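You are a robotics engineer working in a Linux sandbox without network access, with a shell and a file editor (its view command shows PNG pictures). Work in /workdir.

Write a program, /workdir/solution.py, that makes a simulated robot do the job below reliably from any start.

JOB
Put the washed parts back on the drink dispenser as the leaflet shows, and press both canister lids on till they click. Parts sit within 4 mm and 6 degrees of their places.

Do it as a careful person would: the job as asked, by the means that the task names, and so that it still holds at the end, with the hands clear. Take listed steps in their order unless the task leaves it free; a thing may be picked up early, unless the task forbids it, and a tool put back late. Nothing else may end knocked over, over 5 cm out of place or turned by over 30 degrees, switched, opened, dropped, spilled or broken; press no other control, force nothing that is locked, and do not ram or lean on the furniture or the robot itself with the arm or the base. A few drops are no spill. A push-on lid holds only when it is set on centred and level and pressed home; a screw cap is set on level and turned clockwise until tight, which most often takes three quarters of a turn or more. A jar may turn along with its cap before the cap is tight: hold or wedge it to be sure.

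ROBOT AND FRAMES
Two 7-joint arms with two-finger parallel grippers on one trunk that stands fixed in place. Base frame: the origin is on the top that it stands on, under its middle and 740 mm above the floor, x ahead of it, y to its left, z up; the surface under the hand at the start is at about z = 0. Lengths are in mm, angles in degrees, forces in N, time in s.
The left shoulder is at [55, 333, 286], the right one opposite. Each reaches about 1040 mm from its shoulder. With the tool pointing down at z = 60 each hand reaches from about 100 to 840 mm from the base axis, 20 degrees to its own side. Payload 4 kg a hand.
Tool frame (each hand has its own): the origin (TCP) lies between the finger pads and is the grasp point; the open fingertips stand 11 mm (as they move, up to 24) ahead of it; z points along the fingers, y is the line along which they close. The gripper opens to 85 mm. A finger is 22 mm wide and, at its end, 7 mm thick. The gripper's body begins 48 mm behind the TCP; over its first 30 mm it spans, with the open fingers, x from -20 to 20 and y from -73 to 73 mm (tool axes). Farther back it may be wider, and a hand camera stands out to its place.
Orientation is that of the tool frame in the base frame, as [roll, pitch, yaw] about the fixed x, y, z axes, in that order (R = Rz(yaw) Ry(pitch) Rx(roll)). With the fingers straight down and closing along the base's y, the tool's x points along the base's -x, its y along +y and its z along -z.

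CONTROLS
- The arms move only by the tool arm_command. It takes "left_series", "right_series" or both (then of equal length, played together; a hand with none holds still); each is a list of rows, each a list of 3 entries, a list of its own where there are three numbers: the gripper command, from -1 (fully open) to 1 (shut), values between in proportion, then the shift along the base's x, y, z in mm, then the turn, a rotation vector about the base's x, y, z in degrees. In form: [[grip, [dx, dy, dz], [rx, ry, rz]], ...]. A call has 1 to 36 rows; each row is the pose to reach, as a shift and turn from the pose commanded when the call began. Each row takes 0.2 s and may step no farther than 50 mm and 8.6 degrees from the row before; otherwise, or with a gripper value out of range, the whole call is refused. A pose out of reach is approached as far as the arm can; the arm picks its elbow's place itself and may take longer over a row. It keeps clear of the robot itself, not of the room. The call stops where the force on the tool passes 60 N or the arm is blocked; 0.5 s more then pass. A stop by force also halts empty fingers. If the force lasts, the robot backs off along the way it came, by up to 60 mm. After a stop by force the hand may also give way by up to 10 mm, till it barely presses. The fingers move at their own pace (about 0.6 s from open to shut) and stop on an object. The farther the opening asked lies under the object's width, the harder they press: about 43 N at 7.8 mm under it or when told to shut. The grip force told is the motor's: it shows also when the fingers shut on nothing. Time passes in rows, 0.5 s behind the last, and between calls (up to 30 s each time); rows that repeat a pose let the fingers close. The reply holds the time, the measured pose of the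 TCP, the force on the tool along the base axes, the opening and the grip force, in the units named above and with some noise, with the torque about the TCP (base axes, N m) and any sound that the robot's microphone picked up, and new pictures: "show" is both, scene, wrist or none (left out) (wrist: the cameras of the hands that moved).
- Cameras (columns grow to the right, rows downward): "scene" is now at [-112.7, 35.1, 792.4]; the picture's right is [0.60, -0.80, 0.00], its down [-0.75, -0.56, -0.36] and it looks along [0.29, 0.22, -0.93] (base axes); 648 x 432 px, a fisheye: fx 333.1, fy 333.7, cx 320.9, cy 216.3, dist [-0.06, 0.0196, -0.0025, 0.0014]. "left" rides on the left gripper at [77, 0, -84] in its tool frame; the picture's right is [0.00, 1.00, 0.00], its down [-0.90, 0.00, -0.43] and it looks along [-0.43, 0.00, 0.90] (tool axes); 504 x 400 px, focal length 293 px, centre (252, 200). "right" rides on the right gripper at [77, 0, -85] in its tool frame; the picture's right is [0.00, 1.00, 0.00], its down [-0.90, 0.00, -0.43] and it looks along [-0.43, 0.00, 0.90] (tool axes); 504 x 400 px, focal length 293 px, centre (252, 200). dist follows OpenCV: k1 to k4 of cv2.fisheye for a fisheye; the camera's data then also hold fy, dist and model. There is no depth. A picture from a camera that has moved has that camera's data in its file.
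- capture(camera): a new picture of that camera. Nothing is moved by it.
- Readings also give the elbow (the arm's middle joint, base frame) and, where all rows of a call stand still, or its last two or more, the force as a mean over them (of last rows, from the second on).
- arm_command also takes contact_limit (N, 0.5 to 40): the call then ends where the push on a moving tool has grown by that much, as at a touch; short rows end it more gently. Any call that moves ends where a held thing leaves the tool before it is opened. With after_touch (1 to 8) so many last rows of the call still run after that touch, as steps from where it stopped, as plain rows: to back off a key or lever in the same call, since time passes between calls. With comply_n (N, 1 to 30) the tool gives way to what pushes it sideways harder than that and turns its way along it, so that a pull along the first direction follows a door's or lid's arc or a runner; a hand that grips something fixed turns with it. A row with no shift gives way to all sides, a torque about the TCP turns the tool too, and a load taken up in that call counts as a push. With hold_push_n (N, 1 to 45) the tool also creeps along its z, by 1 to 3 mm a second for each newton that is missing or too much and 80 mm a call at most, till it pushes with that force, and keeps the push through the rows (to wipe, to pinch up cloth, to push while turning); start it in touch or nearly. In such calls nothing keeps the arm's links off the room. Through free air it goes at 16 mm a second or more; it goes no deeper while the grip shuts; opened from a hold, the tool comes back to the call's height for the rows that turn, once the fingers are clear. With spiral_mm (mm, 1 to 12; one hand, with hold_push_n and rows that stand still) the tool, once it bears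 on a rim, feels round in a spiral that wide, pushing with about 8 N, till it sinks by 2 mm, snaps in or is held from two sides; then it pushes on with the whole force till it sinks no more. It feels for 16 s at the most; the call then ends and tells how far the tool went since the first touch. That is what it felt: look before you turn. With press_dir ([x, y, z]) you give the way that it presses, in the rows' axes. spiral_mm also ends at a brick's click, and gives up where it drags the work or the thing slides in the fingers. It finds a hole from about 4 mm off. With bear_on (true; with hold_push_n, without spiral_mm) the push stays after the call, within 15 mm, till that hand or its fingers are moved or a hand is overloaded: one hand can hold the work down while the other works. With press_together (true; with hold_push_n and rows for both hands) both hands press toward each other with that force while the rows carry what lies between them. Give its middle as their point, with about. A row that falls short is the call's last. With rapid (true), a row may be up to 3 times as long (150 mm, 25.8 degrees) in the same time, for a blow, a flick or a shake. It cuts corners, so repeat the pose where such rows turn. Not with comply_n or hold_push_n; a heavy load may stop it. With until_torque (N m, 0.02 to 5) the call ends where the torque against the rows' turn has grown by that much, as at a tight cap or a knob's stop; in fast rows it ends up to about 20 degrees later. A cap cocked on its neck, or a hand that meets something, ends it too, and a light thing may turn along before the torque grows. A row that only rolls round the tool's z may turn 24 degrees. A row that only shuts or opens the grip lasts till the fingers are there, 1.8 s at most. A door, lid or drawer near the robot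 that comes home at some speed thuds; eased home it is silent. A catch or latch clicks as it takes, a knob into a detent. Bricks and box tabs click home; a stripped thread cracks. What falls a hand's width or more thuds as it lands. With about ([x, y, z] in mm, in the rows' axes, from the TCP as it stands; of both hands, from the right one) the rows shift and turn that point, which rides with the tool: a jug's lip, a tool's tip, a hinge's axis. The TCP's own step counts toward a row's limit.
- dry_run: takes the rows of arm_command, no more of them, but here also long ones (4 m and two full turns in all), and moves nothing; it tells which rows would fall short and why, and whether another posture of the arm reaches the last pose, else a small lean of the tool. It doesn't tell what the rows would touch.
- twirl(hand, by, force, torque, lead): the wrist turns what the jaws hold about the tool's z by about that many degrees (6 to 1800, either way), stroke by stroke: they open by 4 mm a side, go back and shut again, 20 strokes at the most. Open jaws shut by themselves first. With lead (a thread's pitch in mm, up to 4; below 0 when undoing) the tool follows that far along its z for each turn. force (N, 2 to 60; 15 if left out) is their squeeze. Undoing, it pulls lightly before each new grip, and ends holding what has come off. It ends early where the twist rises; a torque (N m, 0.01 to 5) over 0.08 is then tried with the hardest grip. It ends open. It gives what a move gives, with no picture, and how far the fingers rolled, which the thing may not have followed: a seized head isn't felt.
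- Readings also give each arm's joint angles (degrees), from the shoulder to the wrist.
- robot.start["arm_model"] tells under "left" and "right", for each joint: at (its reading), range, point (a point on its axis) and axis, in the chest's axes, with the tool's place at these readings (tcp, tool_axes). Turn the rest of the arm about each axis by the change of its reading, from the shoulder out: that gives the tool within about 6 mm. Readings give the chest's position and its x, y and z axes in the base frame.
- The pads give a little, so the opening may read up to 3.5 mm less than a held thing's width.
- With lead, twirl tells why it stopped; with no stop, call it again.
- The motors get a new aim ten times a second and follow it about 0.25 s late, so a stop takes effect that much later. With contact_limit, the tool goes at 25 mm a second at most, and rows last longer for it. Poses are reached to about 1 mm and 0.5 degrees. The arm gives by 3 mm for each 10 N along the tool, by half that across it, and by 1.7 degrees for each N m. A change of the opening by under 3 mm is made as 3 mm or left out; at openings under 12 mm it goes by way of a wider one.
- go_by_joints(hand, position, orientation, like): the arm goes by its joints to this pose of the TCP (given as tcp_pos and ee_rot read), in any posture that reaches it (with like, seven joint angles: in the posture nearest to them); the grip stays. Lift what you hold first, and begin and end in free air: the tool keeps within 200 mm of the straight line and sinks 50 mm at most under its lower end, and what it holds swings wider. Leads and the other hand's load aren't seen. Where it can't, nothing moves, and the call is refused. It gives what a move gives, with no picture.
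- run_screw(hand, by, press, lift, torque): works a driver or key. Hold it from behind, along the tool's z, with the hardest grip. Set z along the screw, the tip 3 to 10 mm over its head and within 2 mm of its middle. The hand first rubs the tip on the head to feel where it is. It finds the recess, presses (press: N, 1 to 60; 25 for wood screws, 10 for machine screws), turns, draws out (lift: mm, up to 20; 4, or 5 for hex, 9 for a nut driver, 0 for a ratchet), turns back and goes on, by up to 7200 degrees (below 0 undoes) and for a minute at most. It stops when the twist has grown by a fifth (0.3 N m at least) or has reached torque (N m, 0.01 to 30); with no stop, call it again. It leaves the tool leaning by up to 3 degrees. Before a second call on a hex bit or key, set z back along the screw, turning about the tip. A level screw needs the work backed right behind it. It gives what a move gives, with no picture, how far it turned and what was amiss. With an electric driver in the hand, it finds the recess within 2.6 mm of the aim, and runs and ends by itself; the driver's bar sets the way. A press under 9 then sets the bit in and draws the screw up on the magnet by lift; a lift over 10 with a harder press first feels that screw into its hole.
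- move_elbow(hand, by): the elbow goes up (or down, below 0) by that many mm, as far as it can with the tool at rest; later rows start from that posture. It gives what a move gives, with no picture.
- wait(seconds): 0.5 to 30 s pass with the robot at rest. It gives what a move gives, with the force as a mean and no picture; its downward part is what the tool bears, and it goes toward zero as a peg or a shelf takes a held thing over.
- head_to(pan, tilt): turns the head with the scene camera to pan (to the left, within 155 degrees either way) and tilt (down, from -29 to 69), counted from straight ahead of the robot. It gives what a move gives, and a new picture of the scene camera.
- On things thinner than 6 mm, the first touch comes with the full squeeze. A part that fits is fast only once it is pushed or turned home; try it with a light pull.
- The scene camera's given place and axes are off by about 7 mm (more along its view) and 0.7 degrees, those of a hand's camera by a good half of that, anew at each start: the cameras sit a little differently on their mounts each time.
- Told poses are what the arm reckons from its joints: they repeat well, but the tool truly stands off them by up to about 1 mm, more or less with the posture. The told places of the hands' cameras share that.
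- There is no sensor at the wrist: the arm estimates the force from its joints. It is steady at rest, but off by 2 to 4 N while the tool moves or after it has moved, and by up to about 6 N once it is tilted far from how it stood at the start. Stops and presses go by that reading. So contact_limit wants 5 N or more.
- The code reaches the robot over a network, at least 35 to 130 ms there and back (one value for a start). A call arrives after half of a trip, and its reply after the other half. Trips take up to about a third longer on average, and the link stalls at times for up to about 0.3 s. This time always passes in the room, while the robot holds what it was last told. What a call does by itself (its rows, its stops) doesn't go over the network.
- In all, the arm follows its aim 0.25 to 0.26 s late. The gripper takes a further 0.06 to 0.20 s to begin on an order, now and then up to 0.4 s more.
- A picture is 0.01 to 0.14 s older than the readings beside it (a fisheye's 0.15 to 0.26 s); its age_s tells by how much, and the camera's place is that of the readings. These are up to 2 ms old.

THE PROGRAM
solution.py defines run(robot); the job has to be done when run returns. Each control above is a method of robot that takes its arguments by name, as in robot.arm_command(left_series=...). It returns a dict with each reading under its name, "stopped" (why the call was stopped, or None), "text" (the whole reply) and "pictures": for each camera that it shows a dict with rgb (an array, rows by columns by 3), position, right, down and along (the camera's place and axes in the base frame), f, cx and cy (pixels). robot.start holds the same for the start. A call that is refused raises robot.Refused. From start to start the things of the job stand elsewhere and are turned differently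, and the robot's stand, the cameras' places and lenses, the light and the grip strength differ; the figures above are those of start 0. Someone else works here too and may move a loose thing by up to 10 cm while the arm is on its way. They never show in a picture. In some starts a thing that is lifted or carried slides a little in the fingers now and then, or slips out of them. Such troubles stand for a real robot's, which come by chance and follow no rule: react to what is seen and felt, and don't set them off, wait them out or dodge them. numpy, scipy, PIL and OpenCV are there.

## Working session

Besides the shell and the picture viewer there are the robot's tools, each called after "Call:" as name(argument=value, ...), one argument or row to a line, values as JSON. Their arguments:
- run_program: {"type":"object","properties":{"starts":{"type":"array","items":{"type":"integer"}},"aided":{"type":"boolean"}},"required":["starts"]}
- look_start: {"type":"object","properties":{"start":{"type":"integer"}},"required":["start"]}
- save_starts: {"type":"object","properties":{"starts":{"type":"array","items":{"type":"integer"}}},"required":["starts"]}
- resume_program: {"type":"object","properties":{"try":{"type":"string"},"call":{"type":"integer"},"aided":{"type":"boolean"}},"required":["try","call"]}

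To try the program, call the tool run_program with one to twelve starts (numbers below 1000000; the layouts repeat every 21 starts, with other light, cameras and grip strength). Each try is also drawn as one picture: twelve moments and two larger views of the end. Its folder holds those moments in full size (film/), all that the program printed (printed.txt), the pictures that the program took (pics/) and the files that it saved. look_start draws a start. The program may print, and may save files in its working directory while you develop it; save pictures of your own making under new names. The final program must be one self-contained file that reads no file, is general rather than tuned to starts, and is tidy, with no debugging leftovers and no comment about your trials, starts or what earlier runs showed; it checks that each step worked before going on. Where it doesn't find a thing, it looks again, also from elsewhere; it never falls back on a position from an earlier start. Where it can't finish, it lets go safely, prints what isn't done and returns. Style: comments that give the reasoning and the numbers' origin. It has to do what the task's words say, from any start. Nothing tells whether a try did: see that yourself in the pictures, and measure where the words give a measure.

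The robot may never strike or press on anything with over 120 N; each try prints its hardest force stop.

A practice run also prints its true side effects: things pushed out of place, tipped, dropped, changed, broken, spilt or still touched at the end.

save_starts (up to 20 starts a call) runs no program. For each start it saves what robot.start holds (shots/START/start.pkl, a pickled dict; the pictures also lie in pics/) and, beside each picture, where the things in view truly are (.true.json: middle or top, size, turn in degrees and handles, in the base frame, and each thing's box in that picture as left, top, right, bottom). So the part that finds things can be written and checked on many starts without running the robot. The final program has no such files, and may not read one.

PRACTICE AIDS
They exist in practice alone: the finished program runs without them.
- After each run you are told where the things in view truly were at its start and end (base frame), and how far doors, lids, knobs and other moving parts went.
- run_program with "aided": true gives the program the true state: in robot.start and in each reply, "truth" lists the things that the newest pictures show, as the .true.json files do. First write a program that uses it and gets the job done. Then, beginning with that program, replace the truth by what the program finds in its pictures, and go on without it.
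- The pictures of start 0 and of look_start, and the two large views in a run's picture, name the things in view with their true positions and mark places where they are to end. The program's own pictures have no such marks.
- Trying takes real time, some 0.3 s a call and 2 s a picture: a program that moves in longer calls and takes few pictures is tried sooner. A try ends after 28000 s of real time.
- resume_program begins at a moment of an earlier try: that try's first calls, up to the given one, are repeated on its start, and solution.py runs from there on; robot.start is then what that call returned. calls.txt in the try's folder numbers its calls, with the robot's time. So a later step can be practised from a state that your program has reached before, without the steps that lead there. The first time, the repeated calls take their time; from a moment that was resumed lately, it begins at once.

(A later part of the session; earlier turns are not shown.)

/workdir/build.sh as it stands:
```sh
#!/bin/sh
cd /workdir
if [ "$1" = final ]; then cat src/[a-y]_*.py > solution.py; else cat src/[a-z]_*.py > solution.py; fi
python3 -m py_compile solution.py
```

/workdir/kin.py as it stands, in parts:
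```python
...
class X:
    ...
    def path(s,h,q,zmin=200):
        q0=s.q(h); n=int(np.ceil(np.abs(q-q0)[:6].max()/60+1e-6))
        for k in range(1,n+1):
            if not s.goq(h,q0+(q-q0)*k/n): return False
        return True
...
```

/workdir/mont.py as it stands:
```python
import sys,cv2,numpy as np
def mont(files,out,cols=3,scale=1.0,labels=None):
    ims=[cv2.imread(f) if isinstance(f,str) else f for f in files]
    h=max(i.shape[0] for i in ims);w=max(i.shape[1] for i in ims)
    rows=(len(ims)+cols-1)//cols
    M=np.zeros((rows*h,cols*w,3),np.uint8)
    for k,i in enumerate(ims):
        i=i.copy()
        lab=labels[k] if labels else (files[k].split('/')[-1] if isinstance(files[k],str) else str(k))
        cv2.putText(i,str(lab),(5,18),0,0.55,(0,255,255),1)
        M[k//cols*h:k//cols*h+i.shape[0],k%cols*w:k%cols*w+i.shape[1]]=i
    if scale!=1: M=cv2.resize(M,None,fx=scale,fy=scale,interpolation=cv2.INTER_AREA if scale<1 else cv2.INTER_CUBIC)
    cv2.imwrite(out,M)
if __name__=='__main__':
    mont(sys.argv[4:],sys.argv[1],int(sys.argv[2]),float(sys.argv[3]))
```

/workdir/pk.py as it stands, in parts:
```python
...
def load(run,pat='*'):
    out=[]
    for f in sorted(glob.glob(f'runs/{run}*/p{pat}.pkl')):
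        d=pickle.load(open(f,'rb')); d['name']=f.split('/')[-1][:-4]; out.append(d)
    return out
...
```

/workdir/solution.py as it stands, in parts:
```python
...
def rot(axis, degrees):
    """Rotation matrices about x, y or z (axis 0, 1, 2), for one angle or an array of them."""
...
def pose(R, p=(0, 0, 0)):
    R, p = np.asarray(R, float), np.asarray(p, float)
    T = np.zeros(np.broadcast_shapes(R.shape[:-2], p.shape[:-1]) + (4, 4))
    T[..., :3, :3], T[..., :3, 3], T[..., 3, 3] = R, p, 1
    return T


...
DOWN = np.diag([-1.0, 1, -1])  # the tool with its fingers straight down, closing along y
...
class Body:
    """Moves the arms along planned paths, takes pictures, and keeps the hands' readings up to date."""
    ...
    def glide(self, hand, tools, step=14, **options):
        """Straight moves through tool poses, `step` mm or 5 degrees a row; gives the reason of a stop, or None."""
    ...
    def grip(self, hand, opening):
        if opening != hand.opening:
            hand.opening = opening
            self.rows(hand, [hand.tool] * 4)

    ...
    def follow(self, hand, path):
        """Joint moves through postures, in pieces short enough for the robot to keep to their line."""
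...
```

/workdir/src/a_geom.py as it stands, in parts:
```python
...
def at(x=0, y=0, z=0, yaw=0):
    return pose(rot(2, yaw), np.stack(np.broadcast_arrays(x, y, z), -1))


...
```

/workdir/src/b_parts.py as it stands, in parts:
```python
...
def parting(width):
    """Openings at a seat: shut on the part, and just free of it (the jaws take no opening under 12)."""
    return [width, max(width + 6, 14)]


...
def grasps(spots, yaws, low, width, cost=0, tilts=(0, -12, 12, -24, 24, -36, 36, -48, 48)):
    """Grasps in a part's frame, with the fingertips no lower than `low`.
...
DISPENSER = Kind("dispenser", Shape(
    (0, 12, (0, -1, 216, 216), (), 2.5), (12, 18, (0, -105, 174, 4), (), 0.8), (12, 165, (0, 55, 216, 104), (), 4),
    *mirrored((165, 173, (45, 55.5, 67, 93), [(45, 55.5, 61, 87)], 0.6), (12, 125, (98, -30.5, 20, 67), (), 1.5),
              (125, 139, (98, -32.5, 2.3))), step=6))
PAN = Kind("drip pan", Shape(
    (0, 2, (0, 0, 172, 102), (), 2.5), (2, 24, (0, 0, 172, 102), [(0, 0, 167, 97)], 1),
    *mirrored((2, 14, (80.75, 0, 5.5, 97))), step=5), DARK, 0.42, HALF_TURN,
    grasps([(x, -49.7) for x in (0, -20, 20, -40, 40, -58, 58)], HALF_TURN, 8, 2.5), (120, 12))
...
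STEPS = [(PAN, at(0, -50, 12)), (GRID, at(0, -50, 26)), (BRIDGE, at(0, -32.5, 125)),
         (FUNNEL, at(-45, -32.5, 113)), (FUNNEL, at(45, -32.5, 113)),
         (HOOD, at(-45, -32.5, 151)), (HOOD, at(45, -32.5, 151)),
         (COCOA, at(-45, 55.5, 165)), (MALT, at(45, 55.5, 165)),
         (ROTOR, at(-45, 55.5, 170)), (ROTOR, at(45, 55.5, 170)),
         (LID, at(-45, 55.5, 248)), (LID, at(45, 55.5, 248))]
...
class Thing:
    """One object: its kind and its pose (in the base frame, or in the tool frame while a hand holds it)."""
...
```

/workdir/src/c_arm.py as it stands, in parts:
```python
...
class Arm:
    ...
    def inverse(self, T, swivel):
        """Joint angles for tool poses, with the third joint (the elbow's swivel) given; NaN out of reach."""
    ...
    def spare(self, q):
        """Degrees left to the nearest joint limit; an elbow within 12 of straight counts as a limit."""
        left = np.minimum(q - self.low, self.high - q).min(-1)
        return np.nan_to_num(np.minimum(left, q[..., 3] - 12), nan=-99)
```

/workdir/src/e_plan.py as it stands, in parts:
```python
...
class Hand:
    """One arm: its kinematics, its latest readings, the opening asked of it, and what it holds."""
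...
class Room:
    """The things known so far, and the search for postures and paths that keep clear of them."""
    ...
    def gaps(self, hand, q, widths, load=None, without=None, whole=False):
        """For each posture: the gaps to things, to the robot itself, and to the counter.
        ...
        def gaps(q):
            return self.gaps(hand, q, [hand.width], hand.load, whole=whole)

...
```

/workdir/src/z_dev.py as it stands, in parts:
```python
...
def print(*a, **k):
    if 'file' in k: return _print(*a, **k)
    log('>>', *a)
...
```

View /workdir/start0/pics/000_scene.png

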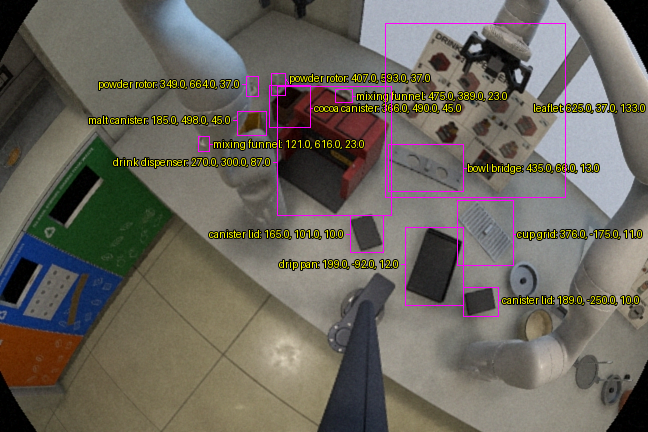

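```bash
cd /workdir; ls runs/012_start0 | head -30; ls runs/012_start0/film; time python3 /tmp/t4.py
```

```text
calls.txt
film
film.png
log.txt
pics
printed.txt
solution.py
start.pkl
v000.pkl
v001.pkl
v002.pkl
v003.pkl
v004.pkl
v005.pkl
v006.pkl
v007.pkl
v008.pkl
v009.pkl
v010.pkl
v011.pkl
v012.pkl
v013.pkl
v014.pkl
v015.pkl
v016.pkl
v017.pkl
v018.pkl
v019.pkl
v020.pkl
v021.pkl
00_0s.png
01_62s.png
02_118s.png
03_156s.png
04_194s.png
05_231s.png
06_276s.png
07_325s.png
08_386s.png
09_452s.png
10_535s.png
11_613s.png
0 [270. 300.]:  pan:r46/12 GRID[ 376. -175.] bri:r10/0 FUNNEL[475. 389.] FUNNEL[121. 616.] hoo:l28/12 hoo:l30/12 can:l19/0 can:l25/12 rot:l23/0 rot:l23/0 lid:l26/0 lid:r22/0 9s
1 [450. -80.]:  PAN[913.   9.] GRID[725. -54.] bri:r21/12 fun:r37/24 FUNNEL[162. 181.] hoo:l24/0 HOOD[ 112. -173.] CANISTER[281.9 -51.1] can:l22/0 rot:l22/0 rot:l39/0 lid:r25/0 lid:r34/24 18s
2 [270. 350.]:  pan:r61/12 GRID[190. 132.] bri:l21/12 FUNNEL[406. 551.] FUNNEL[185. 864.] hoo:l28/12 hoo:l48/36 can:l36/0 can:l22/0 rot:l24/0 rot:l24/0 lid:l26/0 lid:l26/0 8s
3 [320. 650.]:  pan:l39/12 gri:l25/12 bri:l28/0 fun:l37/24 fun:l42/24 hoo:l23/0 hoo:l23/0 can:l40/0 can:l22/0 rot:l24/0 rot:l28/0 lid:l23/0 lid:l35/24 6s
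4 [270. 600.]:  pan:l42/24 gri:l39/12 BRIDGE[259. 442.] fun:l36/24 FUNNEL[ 317. 1074.] hoo:l23/0 hoo:l28/12 can:l11/0 can:l19/0 rot:l22/0 ROTOR[ 124. 1123.] lid:l24/0 lid:l24/0 6s
5 [320. 350.]:  pan:r35/0 gri:r22/12 bri:l18/12 FUNNEL[ 68. 753.] FUNNEL[510. 597.] hoo:l23/0 hoo:l24/0 can:l37/0 can:l20/0 rot:l22/0 rot:l22/0 lid:l24/0 lid:l24/0 7s
6 [320. 350.]:  pan:r37/12 gri:r21/12 bri:l17/0 FUNNEL[546. 670.] FUNNEL[280. 867.] hoo:l23/0 hoo:l28/12 can:l15/0 can:l22/0 rot:l23/0 rot:l28/0 lid:l25/0 lid:l48/24 9s
7 [270. 600.]:  pan:l44/24 gri:l52/48 BRIDGE[224. 430.] fun:l37/24 FUNNEL[ 52. 832.] ? ? can:l12/0 can:l25/0 rot:l23/0 rot:l29/12 lid:l23/0 lid:l23/0 4s
8 [320. 650.]:  pan:l36/12 gri:l20/12 bri:l23/12 fun:l36/24 fun:l42/24 hoo:l23/0 hoo:l41/36 can:l44/12 can:l17/0 rot:l23/0 rot:l23/0 lid:l22/0 lid:l29/12 6s
9 [320. 350.]:  pan:r32/0 gri:r21/12 bri:l19/12 FUNNEL[310. 744.] FUNNEL[ 85. 609.] hoo:l23/0 hoo:l24/0 can:l40/0 can:l19/0 rot:l22/0 rot:l22/0 lid:l23/0 lid:l23/0 7s
10 [320. 250.]:  pan:r33/0 gri:r21/12 bri:l19/12 FUNNEL[157. 705.] fun:l47/24 hoo:l23/0 hoo:l39/24 can:l40/12 can:l19/0 rot:l23/0 rot:l24/0 lid:l24/0 lid:r21/0 8s
11 [320. 650.]:  pan:l42/24 gri:l59/36 bri:l17/12 fun:l36/24 fun:l41/24 hoo:l23/0 ? can:l35/0 can:l17/0 ROTOR[ 461. 1110.] ? lid:l22/0 lid:l45/0 3s
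12 [270. 500.]:  pan:l42/24 GRID[131. -70.] bri:l33/24 fun:l36/24 FUNNEL[491. 636.] hoo:l23/0 hoo:l26/0 can:l35/0 can:l17/0 rot:l23/0 rot:l23/0 lid:l23/0 lid:l23/0 5s
13 [270. 350.]:  pan:r61/12 GRID[232.  67.] bri:l22/12 FUNNEL[270. 816.] FUNNEL[367. 786.] hoo:l28/12 hoo:l37/12 can:l15/0 can:l23/0 rot:l23/0 rot:l24/0 lid:l24/0 lid:l26/0 6s
14 [320. 350.]:  pan:r41/12 gri:r21/12 bri:l18/12 FUNNEL[ 49. 613.] FUNNEL[367. 779.] hoo:l23/0 ? can:l12/0 can:l19/0 rot:l22/0 rot:l22/0 lid:l23/0 lid:l23/0 5s
15 [320. 450.]:  pan:r42/24 GRID[293. 178.] bri:l19/12 fun:l37/24 FUNNEL[172. 624.] hoo:l23/0 hoo:r38/24 can:l10/0 can:l21/0 rot:l23/0 rot:l30/12 lid:l23/0 lid:l29/12 5s
16 [320. 650.]:  pan:l42/24 gri:l38/24 bri:l32/12 fun:l36/24 fun:l46/24 hoo:l34/24 hoo:l34/24 can:l11/0 can:l17/0 rot:l23/0 rot:l33/12 lid:l22/0 lid:l41/12 5s
17 [270. 350.]:  pan:r58/12 GRID[262.  79.] bri:l20/12 FUNNEL[298. 776.] FUNNEL[ 60. 867.] hoo:l28/12 hoo:l31/12 can:l28/12 can:l20/0 rot:l22/0 rot:l22/0 lid:l24/0 lid:l24/0 6s
18 [320. 300.]:  pan:r31/0 gri:r21/12 bri:r22/12 FUNNEL[234. 804.] ? hoo:l24/0 hoo:l32/12 can:l15/0 can:l22/0 rot:l23/0 rot:l23/0 lid:l24/0 lid:l24/0 6s
19 [320. 550.]:  pan:l60/24 GRID[262. 339.] bri:l44/24 fun:l36/24 ? hoo:l23/0 hoo:l23/0 can:l12/0 can:l18/0 rot:l22/0 rot:l29/12 lid:l22/0 lid:l24/0 4s
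20 [270. 300.]:  pan:r46/24 GRID[150.  38.] bri:l19/12 FUNNEL[ 19. 595.] FUNNEL[283. 734.] hoo:l29/12 hoo:l28/12 can:l52/48 can:l18/0 rot:l22/0 rot:l22/0 lid:l23/0 lid:r22/0 7s
real	1m13.180s
user	2m18.399s
sys	0m0.625s
```

```bash
cd /workdir; cat > /tmp/t11.py <<'E'
__import__('sys').path.insert(0,'/workdir')
from dev import *
st=pickle.load(open(f'shots/0/start.pkl','rb')); H=[Hand(st,s) for s in ('left','right')]; H[0].other,H[1].other=H[1],H[0]
print(H[0].arm.low,H[0].arm.high,H[0].arm.lengths,H[0].arm.offsets,H[0].arm.shoulder)
for D in ((270,500),(320,450),(320,550)):
  room=Room(); room.floor=0; room.dispenser=Thing(DISPENSER,at(*D,0,-90)); room.things=[room.dispenser,Thing(PAN,room.dispenser.T@STEPS[0][1])]
  for off in (-4,-7,-10):
   for tilt in (-4,0,4):
    g=grasps([(0,off)],(90,-90),6.5,12,0,(tilt,))
    for gg in g:
      tool=room.dispenser.T@STEPS[1][1]@gg.tool
      for sw in (0,-50,50):
        q=H[0].arm.inverse(tool[None],np.array([sw]))
        if np.isfinite(q).all():
          G=room.gaps(H[0],q,parting(12))
          if G[0,0]>-2: print(D,off,tilt,sw,tool[:3,3],q[0].round(),H[0].arm.spare(q),G[0])
E
python3 /tmp/t11.py; grep -n "REFUSED\|short\|guard" runs/012_start0/log.txt | head; cat explib.py | head -60
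```

```text
[-175. -126. -175.    2. -175. -117. -175.] [175. 126. 175. 145. 175. 117. 175.] [420.8 314.3 309.5] [ 11.7 -13.2] [ 59.9 330.1 285.9]
(270, 500) -4 -4 0 [215.1 500.   57.7] [ -52.   22.    0.  147.  -22.    9. -107.] [-2.3] [ 7.3 40.  32.7]
(270, 500) -4 -4 -50 [215.1 500.   57.7] [-89.  32. -50. 146.  69.  23. 158.] [-1.1] [ 7.3 40.  32.7]
(270, 500) -4 -4 50 [215.1 500.   57.7] [-15.  28.  50. 149. -68.  27. -53.] [-3.6] [ 7.3 40.  32.7]
(270, 500) -4 0 0 [216. 500.  57.] [ -48.   23.    0.  145.    0.   12. -132.] [0.2] [ 0.  40.  32.5]
(270, 500) -4 0 -50 [216. 500.  57.] [-85.  33. -50. 144.  63.  28. 160.] [1.4] [ 0.  40.  32.5]
(270, 500) -4 0 50 [216. 500.  57.] [-11.  29.  50. 146. -58.  26. -68.] [-1.] [ 0.  40.  32.5]
(270, 500) -7 -4 0 [212.1 500.   57.7] [ -53.   22.    0.  148.  -22.    8. -105.] [-2.6] [10.3 40.  32.7]
(270, 500) -7 -4 -50 [212.1 500.   57.7] [-90.  32. -50. 146.  69.  23. 158.] [-1.4] [10.3 40.  32.7]
(270, 500) -7 -4 50 [212.1 500.   57.7] [-16.  28.  50. 149. -69.  26. -52.] [-3.9] [10.3 40.  32.7]
(270, 500) -7 0 0 [213. 500.  57.] [ -48.   23.    0.  145.    0.   12. -132.] [-0.1] [ 3.  40.  32.5]
(270, 500) -7 0 -50 [213. 500.  57.] [-85.  33. -50. 144.  63.  28. 160.] [1.1] [ 3.  40.  32.5]
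(270, 500) -7 0 50 [213. 500.  57.] [-11.  29.  50. 146. -58.  26. -67.] [-1.4] [ 3.  40.  32.5]
(270, 500) -10 -4 0 [209.1 500.   57.7] [ -53.   22.    0.  148.  -23.    8. -104.] [-3.] [13.3 40.  32.7]
(270, 500) -10 -4 -50 [209.1 500.   57.7] [-90.  32. -50. 147.  69.  23. 158.] [-1.8] [13.3 40.  32.7]
(270, 500) -10 -4 50 [209.1 500.   57.7] [-17.  28.  50. 149. -69.  26. -51.] [-4.2] [13.3 40.  32.7]
(270, 500) -10 0 0 [210. 500.  57.] [ -49.   23.    0.  145.    0.   12. -131.] [-0.5] [ 6.  40.  32.5]
(270, 500) -10 0 -50 [210. 500.  57.] [-86.  33. -50. 144.  63.  28. 160.] [0.7] [ 6.  40.  32.5]
(270, 500) -10 0 50 [210. 500.  57.] [-12.  29.  50. 147. -59.  25. -66.] [-1.7] [ 6.  40.  32.5]
(320, 450) -4 -4 0 [265.1 450.   57.7] [ -34.   22.    0.  147.  -16.    8. -130.] [-1.8] [ 7.3 40.  32.7]
(320, 450) -4 -4 -50 [265.1 450.   57.7] [-70.  32. -50. 146.  71.  24. 138.] [-0.6] [ 7.3 40.  32.7]
(320, 450) -4 -4 50 [265.1 450.   57.7] [  3.  28.  50. 148. -69.  26. -71.] [-3.] [ 7.3 40.  32.7]
(320, 450) -4 0 0 [266. 450.  57.] [ -31.   23.    0.  143.    0.   13. -149.] [1.5] [-0.  40.  32.5]
(320, 450) -4 0 -50 [266. 450.  57.] [-67.  34. -50. 142.  62.  29. 144.] [2.7] [ 0.  40.  32.5]
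(320, 450) -4 0 50 [266. 450.  57.] [  6.  29.  50. 145. -57.  27. -86.] [0.3] [ 0.  40.  32.5]
(320, 450) -7 -4 0 [262.1 450.   57.7] [ -34.   22.    0.  147.  -17.    8. -129.] [-2.2] [10.3 40.  32.7]
(320, 450) -7 -4 -50 [262.1 450.   57.7] [-71.  32. -50. 146.  71.  24. 137.] [-1.] [10.3 40.  32.7]
(320, 450) -7 -4 50 [262.1 450.   57.7] [  3.  28.  50. 148. -70.  26. -70.] [-3.5] [10.3 40.  32.7]
(320, 450) -7 0 0 [263. 450.  57.] [ -31.   23.    0.  144.    0.   13. -149.] [1.1] [ 3.  40.  32.5]
(320, 450) -7 0 -50 [263. 450.  57.] [-68.  33. -50. 143.  62.  29. 144.] [2.3] [ 3.  40.  32.5]
(320, 450) -7 0 50 [263. 450.  57.] [  6.  29.  50. 145. -57.  26. -86.] [-0.2] [ 3.  40.  32.5]
(320, 450) -10 -4 0 [259.1 450.   57.7] [ -34.   22.    0.  148.  -18.    7. -128.] [-2.7] [13.3 40.  32.7]
(320, 450) -10 -4 -50 [259.1 450.   57.7] [-71.  32. -50. 146.  72.  23. 137.] [-1.5] [13.3 40.  32.7]
(320, 450) -10 -4 50 [259.1 450.   57.7] [  3.  28.  50. 149. -70.  25. -69.] [-3.9] [13.3 40.  32.7]
(320, 450) -10 0 0 [260. 450.  57.] [ -31.   23.    0.  144.    0.   13. -149.] [0.6] [ 6.  40.  32.5]
(320, 450) -10 0 -50 [260. 450.  57.] [-68.  33. -50. 143.  62.  28. 144.] [1.8] [ 6.  40.  32.5]
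(320, 450) -10 0 50 [260. 450.  57.] [  6.  29.  50. 146. -58.  26. -85.] [-0.6] [ 6.  40.  32.5]
(320, 550) -4 -4 0 [265.1 550.   57.7] [ -50.   26.    0.  135.  -11.   17. -119.] [9.9] [ 7.3 40.  32.7]
(320, 550) -4 -4 -50 [265.1 550.   57.7] [-87.  37. -50. 134.  57.  30. 171.] [4.2] [ 7.3 40.  32.7]
(320, 550) -4 -4 50 [265.1 550.   57.7] [-14.  33.  50. 136. -59.  33. -68.] [8.7] [ 7.3 40.  32.7]
(320, 550) -4 0 0 [266. 550.  57.] [ -47.   27.    0.  132.    0.   21. -133.] [12.5] [ 0.  40.  32.5]
(320, 550) -4 0 -50 [266. 550.  57.] [-83.  38. -50. 131.  55.  35. 170.] [4.6] [-0.  40.  32.5]
(320, 550) -4 0 50 [266. 550.  57.] [-11.  34.  50. 134. -51.  34. -79.] [11.3] [-0.  40.  32.5]
(320, 550) -7 -4 0 [262.1 550.   57.7] [ -51.   26.    0.  135.  -11.   16. -119.] [9.6] [10.3 40.  32.7]
(320, 550) -7 -4 -50 [262.1 550.   57.7] [-87.  37. -50. 134.  58.  29. 171.] [4.] [10.3 40.  32.7]
(320, 550) -7 -4 50 [262.1 550.   57.7] [-14.  33.  50. 137. -59.  33. -67.] [8.3] [10.3 40.  32.7]
(320, 550) -7 0 0 [263. 550.  57.] [ -48.   27.    0.  133.    0.   20. -132.] [12.2] [ 3.  40.  32.5]
(320, 550) -7 0 -50 [263. 550.  57.] [-83.  38. -50. 132.  55.  35. 171.] [4.4] [ 3.  40.  32.5]
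(320, 550) -7 0 50 [263. 550.  57.] [-11.  34.  50. 134. -51.  33. -78.] [10.9] [ 3.  40.  32.5]
(320, 550) -10 -4 0 [259.1 550.   57.7] [ -51.   26.    0.  136.  -11.   16. -118.] [9.2] [13.3 40.  32.7]
(320, 550) -10 -4 -50 [259.1 550.   57.7] [-88.  37. -50. 135.  58.  29. 171.] [3.8] [13.3 40.  32.7]
(320, 550) -10 -4 50 [259.1 550.   57.7] [-15.  33.  50. 137. -59.  33. -66.] [8.] [13.3 40.  32.7]
(320, 550) -10 0 0 [260. 550.  57.] [ -48.   27.    0.  133.    0.   20. -132.] [11.8] [ 6.  40.  32.5]
(320, 550) -10 0 -50 [260. 550.  57.] [-84.  38. -50. 132.  55.  35. 171.] [4.3] [ 6.  40.  32.5]
(320, 550) -10 0 50 [260. 550.  57.] [-12.  34.  50. 134. -51.  33. -77.] [10.6] [ 6.  40.  32.5]
import numpy as np, cv2, json, pickle, os, time
from scipy.spatial.transform import Rotation as Rot
def rpy(a): return Rot.from_euler('xyz',a,degrees=True).as_matrix()
def rz(a): return Rot.from_euler('z',a,degrees=True).as_matrix()
DOWN=np.diag([-1.,1,-1])
CAMP=np.array([77,0,-84.5])
CAMR=np.array([[0,1,0],[-0.902,0,-0.431],[-0.431,0,0.902]]).T  # columns right, down, along in tool
class X:
    def __init__(s,robot):
        s.r=robot; s.last=robot.start; s.cmd={}; s.g={'left':-1,'right':-1}; s.n=0
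        for h in ('left','right'): s.sync(h)
    def sync(s,h): s.cmd[h]=(np.array(s.last[h+'_tcp_pos']),rpy(s.last[h+'_ee_rot']))
    def move(s,h,p,R,g=None,step=45,**kw):
        if g is not None: s.g[h]=g
        p0,R0=s.cmd[h]; d=np.array(p,float)-p0; rv=Rot.from_matrix(R@R0.T).as_rotvec(degrees=True)
        n=int(max(1,np.ceil(max(np.linalg.norm(d)/step,np.linalg.norm(rv)/8))))
        rows=[[s.g[h],(d*k/n).tolist(),(rv*k/n).tolist()] for k in range(1,n+1)]
        rows.append(rows[-1])
        s.last=s.r.arm_command(**{h+'_series':rows},show='none',**kw)
        s.cmd[h]=(np.array(p,float),R)
        e=np.linalg.norm(np.array(s.last[h+'_tcp_pos'])-p)
        if s.last['stopped'] or e>3: print('move',h,p,'err',e,s.last['text'])
        return s.last
    def look(s,h,campos,target,up=None,name=None):
        a=np.array(target,float)-campos; a/=np.linalg.norm(a)
        dn=np.array([1.,0,0.5] if up is None else up,float); dn-=a*(a@dn); dn/=np.linalg.norm(dn)
        C=np.array([np.cross(dn,a),dn,a]).T
        R=Rot.from_matrix(C@CAMR.T).as_matrix()
        s.move(h,np.array(campos)-R@CAMP,R)
        return s.snap(h,name)
    def snap(s,h,name=None):
        r=s.r.capture(camera=h); pic=r['pictures'][h]
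        s.n+=1
        pickle.dump({'pic':pic,'r':{k:v for k,v in r.items() if k!='pictures'}},open(f'p{s.n:03d}_{name or h}.pkl','wb'))
        return pic
```

```bash
cd /workdir; grep -h -i -m3 "short" runs/00[7-9]*/printed.txt | cut -c1-600 | head -12; cat runs/009*/solution.py | tail -40
```

```text
-99 right hand would fall short: row 3, 4, 5, 6 (row 3: the arm would meet the other arm; short by 21.0 mm and 0.0 degrees; another posture of the arm reaches the last pose)
-105 right hand would fall short: row 2, 3, 4, 5, 6 (row 2: the arm would meet the other arm; short by 5.0 mm and 0.0 degrees; another posture of the arm reaches the last pose)
-110 right hand would fall short: row 2, 3, 4, 5, 6 (row 2: the arm would meet the other arm; short by 11.0 mm and 0.0 degrees; no clear posture reaches the last pose from here; it does with the tool turned by [0.0, 15.0, 0.0] degrees about the base axes)
[243.8, 145.9, 259.9] [179.9, -0.1, 135.0] [69.9 29.3  2.  76.  -1.1 74.6 67.2] (0.55, 46, -180, "right hand would fall short: row 3 (row 3: the arm would meet the robot's body; short by 115.0 mm and 0.0 degrees; no clear posture reaches the last pose from here)")
        n=n or int(np.linalg.norm(d)//40+1)
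        rows=[[s.g[h],(np.array(d)*k/n).tolist(),[0,0,0]] for k in range(1,n+1)]
        s.last=s.r.arm_command(**{h+'_series':rows+[rows[-1]]},show='none',**kw); return s.last
    def views(s,campos,target,rolls=np.arange(0,360,15)):
        a=np.array(target,float)-campos; a/=np.linalg.norm(a)
        dn=np.array([1.,0.01,0.5]); dn-=a*(a@dn); dn/=np.linalg.norm(dn)
        C=np.array([np.cross(dn,a),dn,a]).T@rot(2,rolls)
        return pose(C,campos)@inv(CAM)
    def look(s,h,campos,target,name=None,rolls=np.arange(0,360,15)):
        q=s.best(h,s.views(np.array(campos,float),target,rolls))
        if q is None: print('no view',h,campos,name); return
        if s.path(h,q): return s.snap(h,name)
    def snap(s,h,name=None):
        r=s.r.capture(camera=h); pic=r['pictures'][h]
        s.n+=1
        pickle.dump({'pic':pic,'cam':h,'truth':r.get('truth'),'r':{k:v for k,v in s.last.items() if k!='pictures'}},open(f'p{s.n:03d}_{name or h}.pkl','wb'))
        return pic
DOWN=np.diag([-1.,1,-1])
def down(p,yaw=0): return pose(rot(2,yaw)@DOWN,p)
def sph(az,el): return np.array([np.cos(np.radians(az))*np.cos(np.radians(el)),np.sin(np.radians(az))*np.cos(np.radians(el)),np.sin(np.radians(el))])
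import re
def run(robot):
    x=X(robot)
    q=x.arm['left'].ik(down([20,700,380],90),0); x.path('left',q)
    a=x.arm['right']; out=[]
    B=np.array([60,330.]); u=np.array([1,-1])/2**.5
    x.path('right',a.ik(down([*(B+u*260),260],-45),0))
    for g in (0.55,-0.5):
      x.rel('right',[0,0,0],g=g,n=4)
      for z in ((46,57,100,160,260) if g>0 else (46,)):
        line=[]
        for yaw in range(-180,180,15 if z in (46,57) else 30):
            dz=z-260
            rows=[[g,[0,0,dz],[0,0,yaw/2]],[g,[0,0,dz],[0,0,yaw]],[g,[*(-u*260),dz],[0,0,yaw]]]
            t=robot.dry_run(right_series=rows)['text']
            m=re.search(r'row (\d+): ([^;]*); short by ([\d.]+) mm and ([\d.]+)',t)
            out.append((g,z,yaw,t)); line.append((yaw,m.group(1),m.group(2)[-9:],float(m.group(3))) if m else t[:40])
        print(g,z,[(l[0],l[3]) if l[1]=='3' and l[2]=='other arm' else l for l in line])
    pickle.dump(out,open('probe.pkl','wb'))
    print(x.last['right_tcp_pos'],x.last['right_ee_rot'],x.q('right'),out[0])
```

```bash
cd /workdir; ./build.sh final; cat >> solution.py <<'E'


def run(robot):
    np.set_printoptions(precision=1, suppress=True, linewidth=220)
    b = Body(robot); L, R = b.hands
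    b.room.floor = 175
    def ik(h, T, sw=0): return h.arm.inverse(T[None], np.array([sw]))[0]
    first = True
    for bearing in (90, 135, 45, 170):
        o = rot(2, bearing)
        b.follow(L, [ik(L, pose(o @ DOWN, o[:, 0] * 450 + [60, 330, 440]))])
        if first:
            b.follow(R, [ik(R, pose(DOWN, (330, 200, 330)))]); b.grip(R, 18)
            b.glide(R, [pose(DOWN, (300, 330, 300))]); first = False
        print('left q', L.q, 'right', R.q)
        for y in (300, 330, 350):
            line = []
            for z in (57, 100, 140, 160, 180, 200, 220, 240, 270):
                g = 1 - 2 * 18 / 85
                t = robot.dry_run(right_series=[[g, [0, y - 330, z - 300], [0, 0, 0]], [g, [-200, y - 330, z - 300], [0, 0, 0]]])['text']
                m = re.search(r'row (\d+): ([^;]*); short by ([\d.]+) mm and ([\d.]+)', t)
                if m and m.group(1) == '2':
                    x = 100 + float(m.group(3)); q = ik(R, pose(DOWN, (x, y, z)))
                    line.append(f'{z}:{x:.0f}({b.room.gaps(R, q[None], [18], whole=True)[0, 1]:.0f},{b.room.gaps(R, q[None], [18])[0, 1]:.0f})')
                else: line.append(t[:70])
            print(' y', y, *line)
E
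```

```text
(no output)
```

Call:
run_program(
  starts=[0],
  aided=true,
)

```text
start 0: the program ran to its end; ended at 41 s after 119 calls; force stops 0; side effects: none; picture: runs/013_start0/film.png
truly, at the start (base frame, mm): drip pan middle [199.0, -92.0, 12.0], turned 12.0 degrees; cup grid middle [376.0, -175.0, 11.0], turned -105.0 degrees; bowl bridge middle [435.0, 66.0, 13.0], turned 101.0 degrees; mixing funnel middle [475.0, 389.0, 23.0], turned -139.0 degrees; steam hood middle [229.0, 833.0, 10.0], turned -103.0 degrees; cocoa canister middle [366.0, 490.0, 45.0], turned 93.0 degrees; powder rotor middle [349.0, 664.0, 37.0], turned 2.0 degrees; mixing funnel middle [121.0, 616.0, 23.0], turned -30.0 degrees; steam hood middle [258.0, 656.0, 10.0], turned -124.0 degrees; malt canister middle [185.0, 498.0, 45.0], turned -52.0 degrees; powder rotor middle [407.0, 593.0, 37.0], turned 117.0 degrees; canister lid middle [165.0, 101.0, 10.0], turned -37.0 degrees; canister lid middle [189.0, -250.0, 10.0], turned 43.0 degrees; leaflet middle [625.0, 37.0, 133.0], turned -96.0 degrees; drink dispenser middle [270.0, 300.0, 87.0], turned -90.0 degrees
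truly, at the end (base frame, mm): drip pan middle [199.0, -92.0, 12.0], turned 12.0 degrees; cup grid middle [376.0, -175.0, 11.0], turned -105.0 degrees; bowl bridge middle [435.0, 66.0, 13.0], turned 101.0 degrees; mixing funnel middle [475.0, 389.0, 23.0], turned -139.0 degrees; steam hood middle [229.0, 833.0, 10.0], turned -103.0 degrees; cocoa canister middle [366.0, 490.0, 45.0], turned 93.0 degrees; powder rotor middle [349.0, 664.0, 37.0], turned 2.0 degrees; steam hood middle [258.0, 656.0, 10.0], turned -124.0 degrees; malt canister middle [185.0, 498.0, 45.0], turned -52.0 degrees; powder rotor middle [407.0, 593.0, 37.0], turned 117.0 degrees; canister lid middle [165.0, 101.0, 10.0], turned -37.0 degrees; canister lid middle [189.0, -250.0, 10.0], turned 43.0 degrees; drink dispenser middle [270.0, 300.0, 87.0], turned -90.0 degrees; leaflet middle [625.0, 37.0, 133.0], turned -96.0 degrees
left q [ -79.9   19.8   17.4   58.3   -6.   102.5 -174.8] right [ 67.1  61.7  -0.4   2.3   0.4 116.  113. ]
 y 300 57:153(-34,-34) 100:159(-34,-34) 140:163(-43,-33) 160:156(-37,-38) 180:119(-59,-38) 200:121(-47,-40) 220:124(-43,-30) 240:119(-38,-13) every row is in reach
 y 330 57:175(-31,-31) 100:181(-25,-25) 140:186(-21,-21) 160:188(-34,-24) 180:189(-37,-26) 200:183(-42,-32) 220:172(-44,-31) 240:129(-55,-16) 270:125(-57,-5)
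 y 350 57:195(-13,-13) 100:197(-11,-11) 140:203(-9,-5) 160:205(-19,-9) 180:208(-18,-8) 200:203(-23,-13) 220:192(-24,-17) 240:175(nan,nan) 270:129(nan,nan)
left q [-124.3   19.9   18.4   58.2   -6.3  102.7 -174.8] right [ 67.1  61.   -0.4   4.1   0.4 114.9 113. ]
 y 300 57:144(-42,-42) 100:140(-46,-46) 140:129(-58,-64) 160:120(-50,-50) 180:111(-62,-38) 200:113(-49,-35) 220:113(-46,-26) 240:106(-43,-25) every row is in reach
 y 330 57:173(-32,-32) 100:175(-30,-30) 140:177(-29,-29) 160:173(-42,-37) 180:155(-46,-50) 200:146(-52,-47) 220:136(-51,-35) 240:126(-56,-16) 270:116(-46,-13)
 y 350 57:195(-13,-13) 100:192(-15,-15) 140:195(-14,-13) 160:195(-27,-19) 180:195(-30,-20) 200:189(-36,-27) 220:180(-30,-26) 240:144(-56,-16) 270:130(nan,nan)
left q [ -35.8   20.    15.6   57.9   -5.2  102.9 -175.5] right [ 67.   60.9  -0.4   4.1   0.4 114.9 113. ]
 y 300 57:155(-34,-34) 100:164(-32,-32) 140:169(-30,-30) 160:163(-41,-37) 180:144(-58,-39) 200:120(-47,-39) 220:121(-44,-29) 240:118(-37,-14) 270:109(-37,-23)
 y 330 57:173(-32,-32) 100:180(-26,-26) 140:189(-18,-18) 160:192(-26,-21) 180:195(-26,-20) 200:189(-32,-26) 220:180(-47,-26) 240:153(-51,-17) 270:121(-53,-9)
 y 350 57:195(-13,-13) 100:195(-12,-12) 140:201(-12,-7) 160:204(-11,-10) 180:205(-16,-11) 200:200(-23,-16) 220:191(-36,-18) 240:175(nan,nan) 270:175(nan,nan)
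left q [-158.    19.9   20.9   58.5   -7.4  102.6 -173.9] right [ 67.1  61.   -0.4   4.1   0.4 114.9 113. ]
 y 300 57:139(-47,-47) 100:153(-34,-34) 140:152(-39,-42) 160:152(-41,-38) 180:143(-48,-39) 200:134(-46,-42) 220:124(-37,-30) 240:111(-44,-20) every row is in reach
 y 330 57:173(-32,-32) 100:167(-37,-37) 140:177(-29,-29) 160:181(-31,-30) 180:177(-38,-37) 200:169(-46,-44) 220:163(-36,-34) 240:155(-43,-17) 270:141(-41,10)
 y 350 57:195(-13,-13) 100:189(-18,-18) 140:188(-19,-19) 160:184(-29,-29) 180:183(-32,-32) 200:175(-40,-40) 220:166(-33,-34) 240:158(nan,nan) 270:145(nan,nan)
```

```bash
cd /workdir; ./build.sh final; cat >> solution.py <<'E'


def run(robot):
    np.set_printoptions(precision=1, suppress=True, linewidth=220)
    b = Body(robot); L, R = b.hands
    b.room.floor = 175
    def ik(h, T, sw=0): return h.arm.inverse(T[None], np.array([sw]))[0]
    first = True
    for bearing in (90, 135, 45, 170):
        o = rot(2, bearing)
        b.follow(L, [ik(L, pose(o @ DOWN, o[:, 0] * 450 + [60, 330, 440]))])
        if first:
            b.follow(R, [ik(R, pose(DOWN, (300, 150, 300)))]); b.grip(R, 18)
            b.glide(R, [pose(DOWN, (270, 250, 260))]); first = False
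        print('left q', L.q, 'right', R.q)
        for y in (300, 335, 350):
            line = []
            for z in (57, 100, 140, 160, 180, 200, 220):
                g = 1 - 2 * 18 / 85
                xs = 232 - 1.5 * np.arange(34)
                t = robot.dry_run(right_series=[[g, [0, 0, z - 260], [0, 0, 0]], [g, [-30, y - 250, z - 260], [0, 0, 0]]] + [[g, [x - 270, y - 250, z - 260], [0, 0, 0]] for x in xs])['text']
                m = re.search(r'row (\d+): ([^;]*); short by ([\d.]+) mm and ([\d.]+)', t)
                if m and int(m.group(1)) > 2:
                    x = xs[int(m.group(1)) - 3] + float(m.group(3)); q = ik(R, pose(DOWN, (x, y, z)))
                    line.append(f'{z}:{x:.0f}({b.room.gaps(R, q[None], [18], whole=True)[0, 1]:.0f},{b.room.gaps(R, q[None], [18])[0, 1]:.0f},{m.group(3)})')
                else: line.append(m.group(0) if m else t[:20])
            print(' y', y, *line)
E
```

```text
(no output)
```

Call:
run_program(
  starts=[0],
  aided=true,
)

```text
start 0: the program ran to its end; ended at 38 s after 95 calls; force stops 0; side effects: none; picture: runs/014_start0/film.png
truly, at the start (base frame, mm): drip pan middle [199.0, -92.0, 12.0], turned 12.0 degrees; cup grid middle [376.0, -175.0, 11.0], turned -105.0 degrees; bowl bridge middle [435.0, 66.0, 13.0], turned 101.0 degrees; mixing funnel middle [475.0, 389.0, 23.0], turned -139.0 degrees; steam hood middle [229.0, 833.0, 10.0], turned -103.0 degrees; cocoa canister middle [366.0, 490.0, 45.0], turned 93.0 degrees; powder rotor middle [349.0, 664.0, 37.0], turned 2.0 degrees; mixing funnel middle [121.0, 616.0, 23.0], turned -30.0 degrees; steam hood middle [258.0, 656.0, 10.0], turned -124.0 degrees; malt canister middle [185.0, 498.0, 45.0], turned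 -52.0 degrees; powder rotor middle [407.0, 593.0, 37.0], turned 117.0 degrees; canister lid middle [165.0, 101.0, 10.0], turned -37.0 degrees; canister lid middle [189.0, -250.0, 10.0], turned 43.0 degrees; leaflet middle [625.0, 37.0, 133.0], turned -96.0 degrees; drink dispenser middle [270.0, 300.0, 87.0], turned -90.0 degrees
truly, at the end (base frame, mm): drip pan middle [199.0, -92.0, 12.0], turned 12.0 degrees; cup grid middle [376.0, -175.0, 11.0], turned -105.0 degrees; bowl bridge middle [435.0, 66.0, 13.0], turned 101.0 degrees; mixing funnel middle [475.0, 389.0, 23.0], turned -139.0 degrees; steam hood middle [229.0, 833.0, 10.0], turned -103.0 degrees; cocoa canister middle [366.0, 490.0, 45.0], turned 93.0 degrees; powder rotor middle [349.0, 664.0, 37.0], turned 2.0 degrees; steam hood middle [258.0, 656.0, 10.0], turned -124.0 degrees; malt canister middle [185.0, 498.0, 45.0], turned -52.0 degrees; powder rotor middle [407.0, 593.0, 37.0], turned 117.0 degrees; canister lid middle [165.0, 101.0, 10.0], turned -37.0 degrees; canister lid middle [189.0, -250.0, 10.0], turned 43.0 degrees; drink dispenser middle [270.0, 300.0, 87.0], turned -90.0 degrees; leaflet middle [625.0, 37.0, 133.0], turned -96.0 degrees
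left q [ -79.9   19.7   17.4   58.3   -6.   102.5 -174.8] right [ 69.2  46.   -2.2  45.5   1.7  88.6 109.3]
 y 300 57:211(5,5,3.0) 100:210(5,5,4.0) 140:216(2,11,4.0) 160:218(-5,6,3.0) 180:222(-4,8,3.0) 200:222(-3,8,4.0) 220:215(-5,6,4.0)
 y 335 57:216(7,7,3.0) 100:214(5,5,4.0) 140:218(1,10,3.0) 160:222(-5,6,3.0) 180:224(-4,8,3.0) 200:224(-4,8,3.0) 220:218(-5,6,4.0)
 y 350 57:216(7,7,3.0) 100:214(6,6,4.0) 140:218(2,10,4.0) 160:221(-4,6,4.0) 180:224(-3,8,4.0) 200:224(-3,8,4.0) row 2: joint 4 at its end (1 is at the shoulder); short by 10.0 mm and 0.0
left q [-124.6   20.1   18.3   58.    -6.6  103.  -174.5] right [ 69.2  46.   -2.3  45.7   1.7  88.3 109.3]
 y 300 57:211(5,5,3.0) 100:209(4,4,4.0) 140:211(5,6,3.0) 160:212(-2,0,3.0) 180:214(-3,-0,4.0) 200:214(-3,-0,4.0) 220:205(-4,-3,3.0)
 y 335 57:216(7,7,3.0) 100:214(5,5,4.0) 140:217(2,9,3.0) 160:220(-4,4,4.0) 180:222(-4,5,3.0) 200:222(-4,5,3.0) 220:214(-5,2,3.0)
 y 350 57:216(7,7,3.0) 100:214(6,6,4.0) 140:217(2,9,3.0) 160:220(-4,5,4.0) 180:221(-4,5,4.0) 200:222(-4,5,3.0) row 2: joint 4 at its end (1 is at the shoulder); short by 10.0 mm and 0.0
left q [ -35.3   19.8   16.5   58.3   -5.5  102.6 -175.1] right [ 69.2  46.   -2.3  45.7   1.7  88.3 109.3]
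 y 300 57:211(5,5,3.0) 100:209(4,4,4.0) 140:214(3,8,4.0) 160:216(-3,4,4.0) 180:218(-3,4,4.0) 200:218(-3,4,4.0) 220:211(-7,2,3.0)
 y 335 57:216(7,7,3.0) 100:214(5,5,4.0) 140:215(5,7,4.0) 160:216(-2,1,4.0) 180:218(-2,2,3.0) 200:218(-5,2,3.0) 220:211(-16,-1,3.0)
 y 350 57:216(7,7,3.0) 100:214(6,6,4.0) 140:212(-1,5,3.0) 160:214(-2,-1,3.0) 180:215(-7,-1,4.0) 200:215(-9,-1,4.0) row 2: joint 4 at its end (1 is at the shoulder); short by 10.0 mm and 0.0
left q [-158.1   20.    20.7   58.3   -7.4  102.8 -174.2] right [ 69.2  46.   -2.3  45.7   1.7  88.3 109.3]
 y 300 57:211(5,5,3.0) 100:209(4,4,4.0) 140:205(-0,-0,3.0) 160:204(-1,-7,4.0) 180:204(-2,-9,3.0) 200:202(-3,-11,4.0) 220:193(-5,-13,3.0)
 y 335 57:216(7,7,3.0) 100:214(5,5,4.0) 140:212(4,4,3.0) 160:214(-2,-1,4.0) 180:214(-3,-2,3.0) 200:214(-3,-2,3.0) 220:206(-5,-5,3.0)
 y 350 57:216(7,7,3.0) 100:214(6,6,4.0) 140:212(5,5,3.0) 160:214(-2,-1,4.0) 180:215(-2,-1,4.0) 200:214(-3,-2,3.0) row 2: joint 4 at its end (1 is at the shoulder); short by 10.0 mm and 0.0
```

```bash
cd /workdir; ./build.sh final; cat >> solution.py <<'E'


def run(robot):
    np.set_printoptions(precision=1, suppress=True, linewidth=220)
    b = Body(robot); L, R = b.hands
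    b.room.floor = 175
    def ik(h, T, sw=0): return h.arm.inverse(T[None], np.array([sw]))[0]
    o = rot(2, 135)
    b.follow(L, [ik(L, pose(o @ DOWN, o[:, 0] * 450 + [60, 330, 440]))])
    b.follow(R, [ik(R, pose(DOWN, (300, 150, 330)))]); b.grip(R, 18)
    b.glide(R, [pose(DOWN, (255, 250, 260))])
    for z in (100, 90, 80, 70, 57):
        print(b.glide(R, [pose(DOWN, (255, 250, z))], contact_limit=8))
        s = b.glide(R, [pose(DOWN, (283, 250, z))], step=1, contact_limit=5)
        print(z, s, R.tool[:3, 3], R.force, 'gap to the front', 323 - R.tool[0, 3])
        b.glide(R, [pose(DOWN, (255, 250, z))])
    b.glide(R, [pose(DOWN, (255, 250, 260))])
E
```

```text
(no output)
```

Call:
run_program(
  starts=[10],
  aided=true,
)

```text
start 10: the program ran to its end; ended at 73 s after 24 calls; force stops 0; side effects: none; picture: runs/015_start10/film.png
truly, at the start (base frame, mm): drip pan middle [298.0, -150.0, 12.0], turned 0.0 degrees; cup grid middle [296.0, -22.0, 11.0], turned -2.0 degrees; bowl bridge middle [402.0, 90.0, 13.0], turned 2.0 degrees; mixing funnel middle [157.0, 705.0, 23.0], turned 65.0 degrees; steam hood middle [563.0, 366.0, 10.0], turned 99.0 degrees; cocoa canister middle [258.0, 415.0, 45.0], turned -91.0 degrees; powder rotor middle [517.0, 587.0, 37.0], turned 113.0 degrees; mixing funnel middle [304.0, 763.0, 23.0], turned 89.0 degrees; steam hood middle [170.0, 510.0, 10.0], turned -162.0 degrees; malt canister middle [294.0, 572.0, 45.0], turned 155.0 degrees; powder rotor middle [397.0, 708.0, 37.0], turned -177.0 degrees; canister lid middle [462.0, -15.0, 10.0], turned 57.0 degrees; canister lid middle [118.0, -147.0, 10.0], turned -106.0 degrees; drink dispenser middle [320.0, 250.0, 87.0], turned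 -90.0 degrees; leaflet middle [662.0, -71.0, 133.0], turned -89.0 degrees
truly, at the end (base frame, mm): drip pan middle [298.0, -150.0, 12.0], turned 0.0 degrees; cup grid middle [296.0, -22.0, 11.0], turned -2.0 degrees; bowl bridge middle [402.0, 90.0, 13.0], turned 2.0 degrees; mixing funnel middle [157.0, 705.0, 23.0], turned 65.0 degrees; steam hood middle [563.0, 366.0, 10.0], turned 99.0 degrees; cocoa canister middle [258.0, 415.0, 45.0], turned -91.0 degrees; powder rotor middle [517.0, 587.0, 37.0], turned 113.0 degrees; mixing funnel middle [304.0, 763.0, 23.0], turned 89.0 degrees; steam hood middle [170.0, 510.0, 10.0], turned -162.0 degrees; malt canister middle [294.0, 572.0, 45.0], turned 155.0 degrees; powder rotor middle [397.0, 708.0, 37.0], turned -177.0 degrees; canister lid middle [462.0, -15.0, 10.0], turned 57.0 degrees; canister lid middle [118.0, -147.0, 10.0], turned -106.0 degrees; drink dispenser middle [320.0, 250.0, 87.0], turned -90.0 degrees
None
100 None [283.4 250.2 100.2] [-0.1 -0.1 -0.2] gap to the front 39.60000000000002
None
90 None [283.5 249.1  89.8] [ 0.6  0.1 -0.2] gap to the front 39.5
None
80 stopped in row 20 (right hand): the force on the tool changed by as much as was asked; the commanded pose now lies on the row's line, as far along as the tool got [270.5 250.3  80. ] [ 0.   0.1 -0.1] gap to the front 52.5
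None
70 stopped in row 19 (right hand): the force on the tool changed by as much as was asked; the commanded pose now lies on the row's line, as far along as the tool got [270.6 250.7  69.8] [-1.2 -0.5  1.1] gap to the front 52.39999999999998
None
57 stopped in row 23 (right hand): the force on the tool changed by as much as was asked; the commanded pose now lies on the row's line, as far along as the tool got [270.7 250.4  56.9] [ 0.2  1.2 -0.8] gap to the front 52.30000000000001
```

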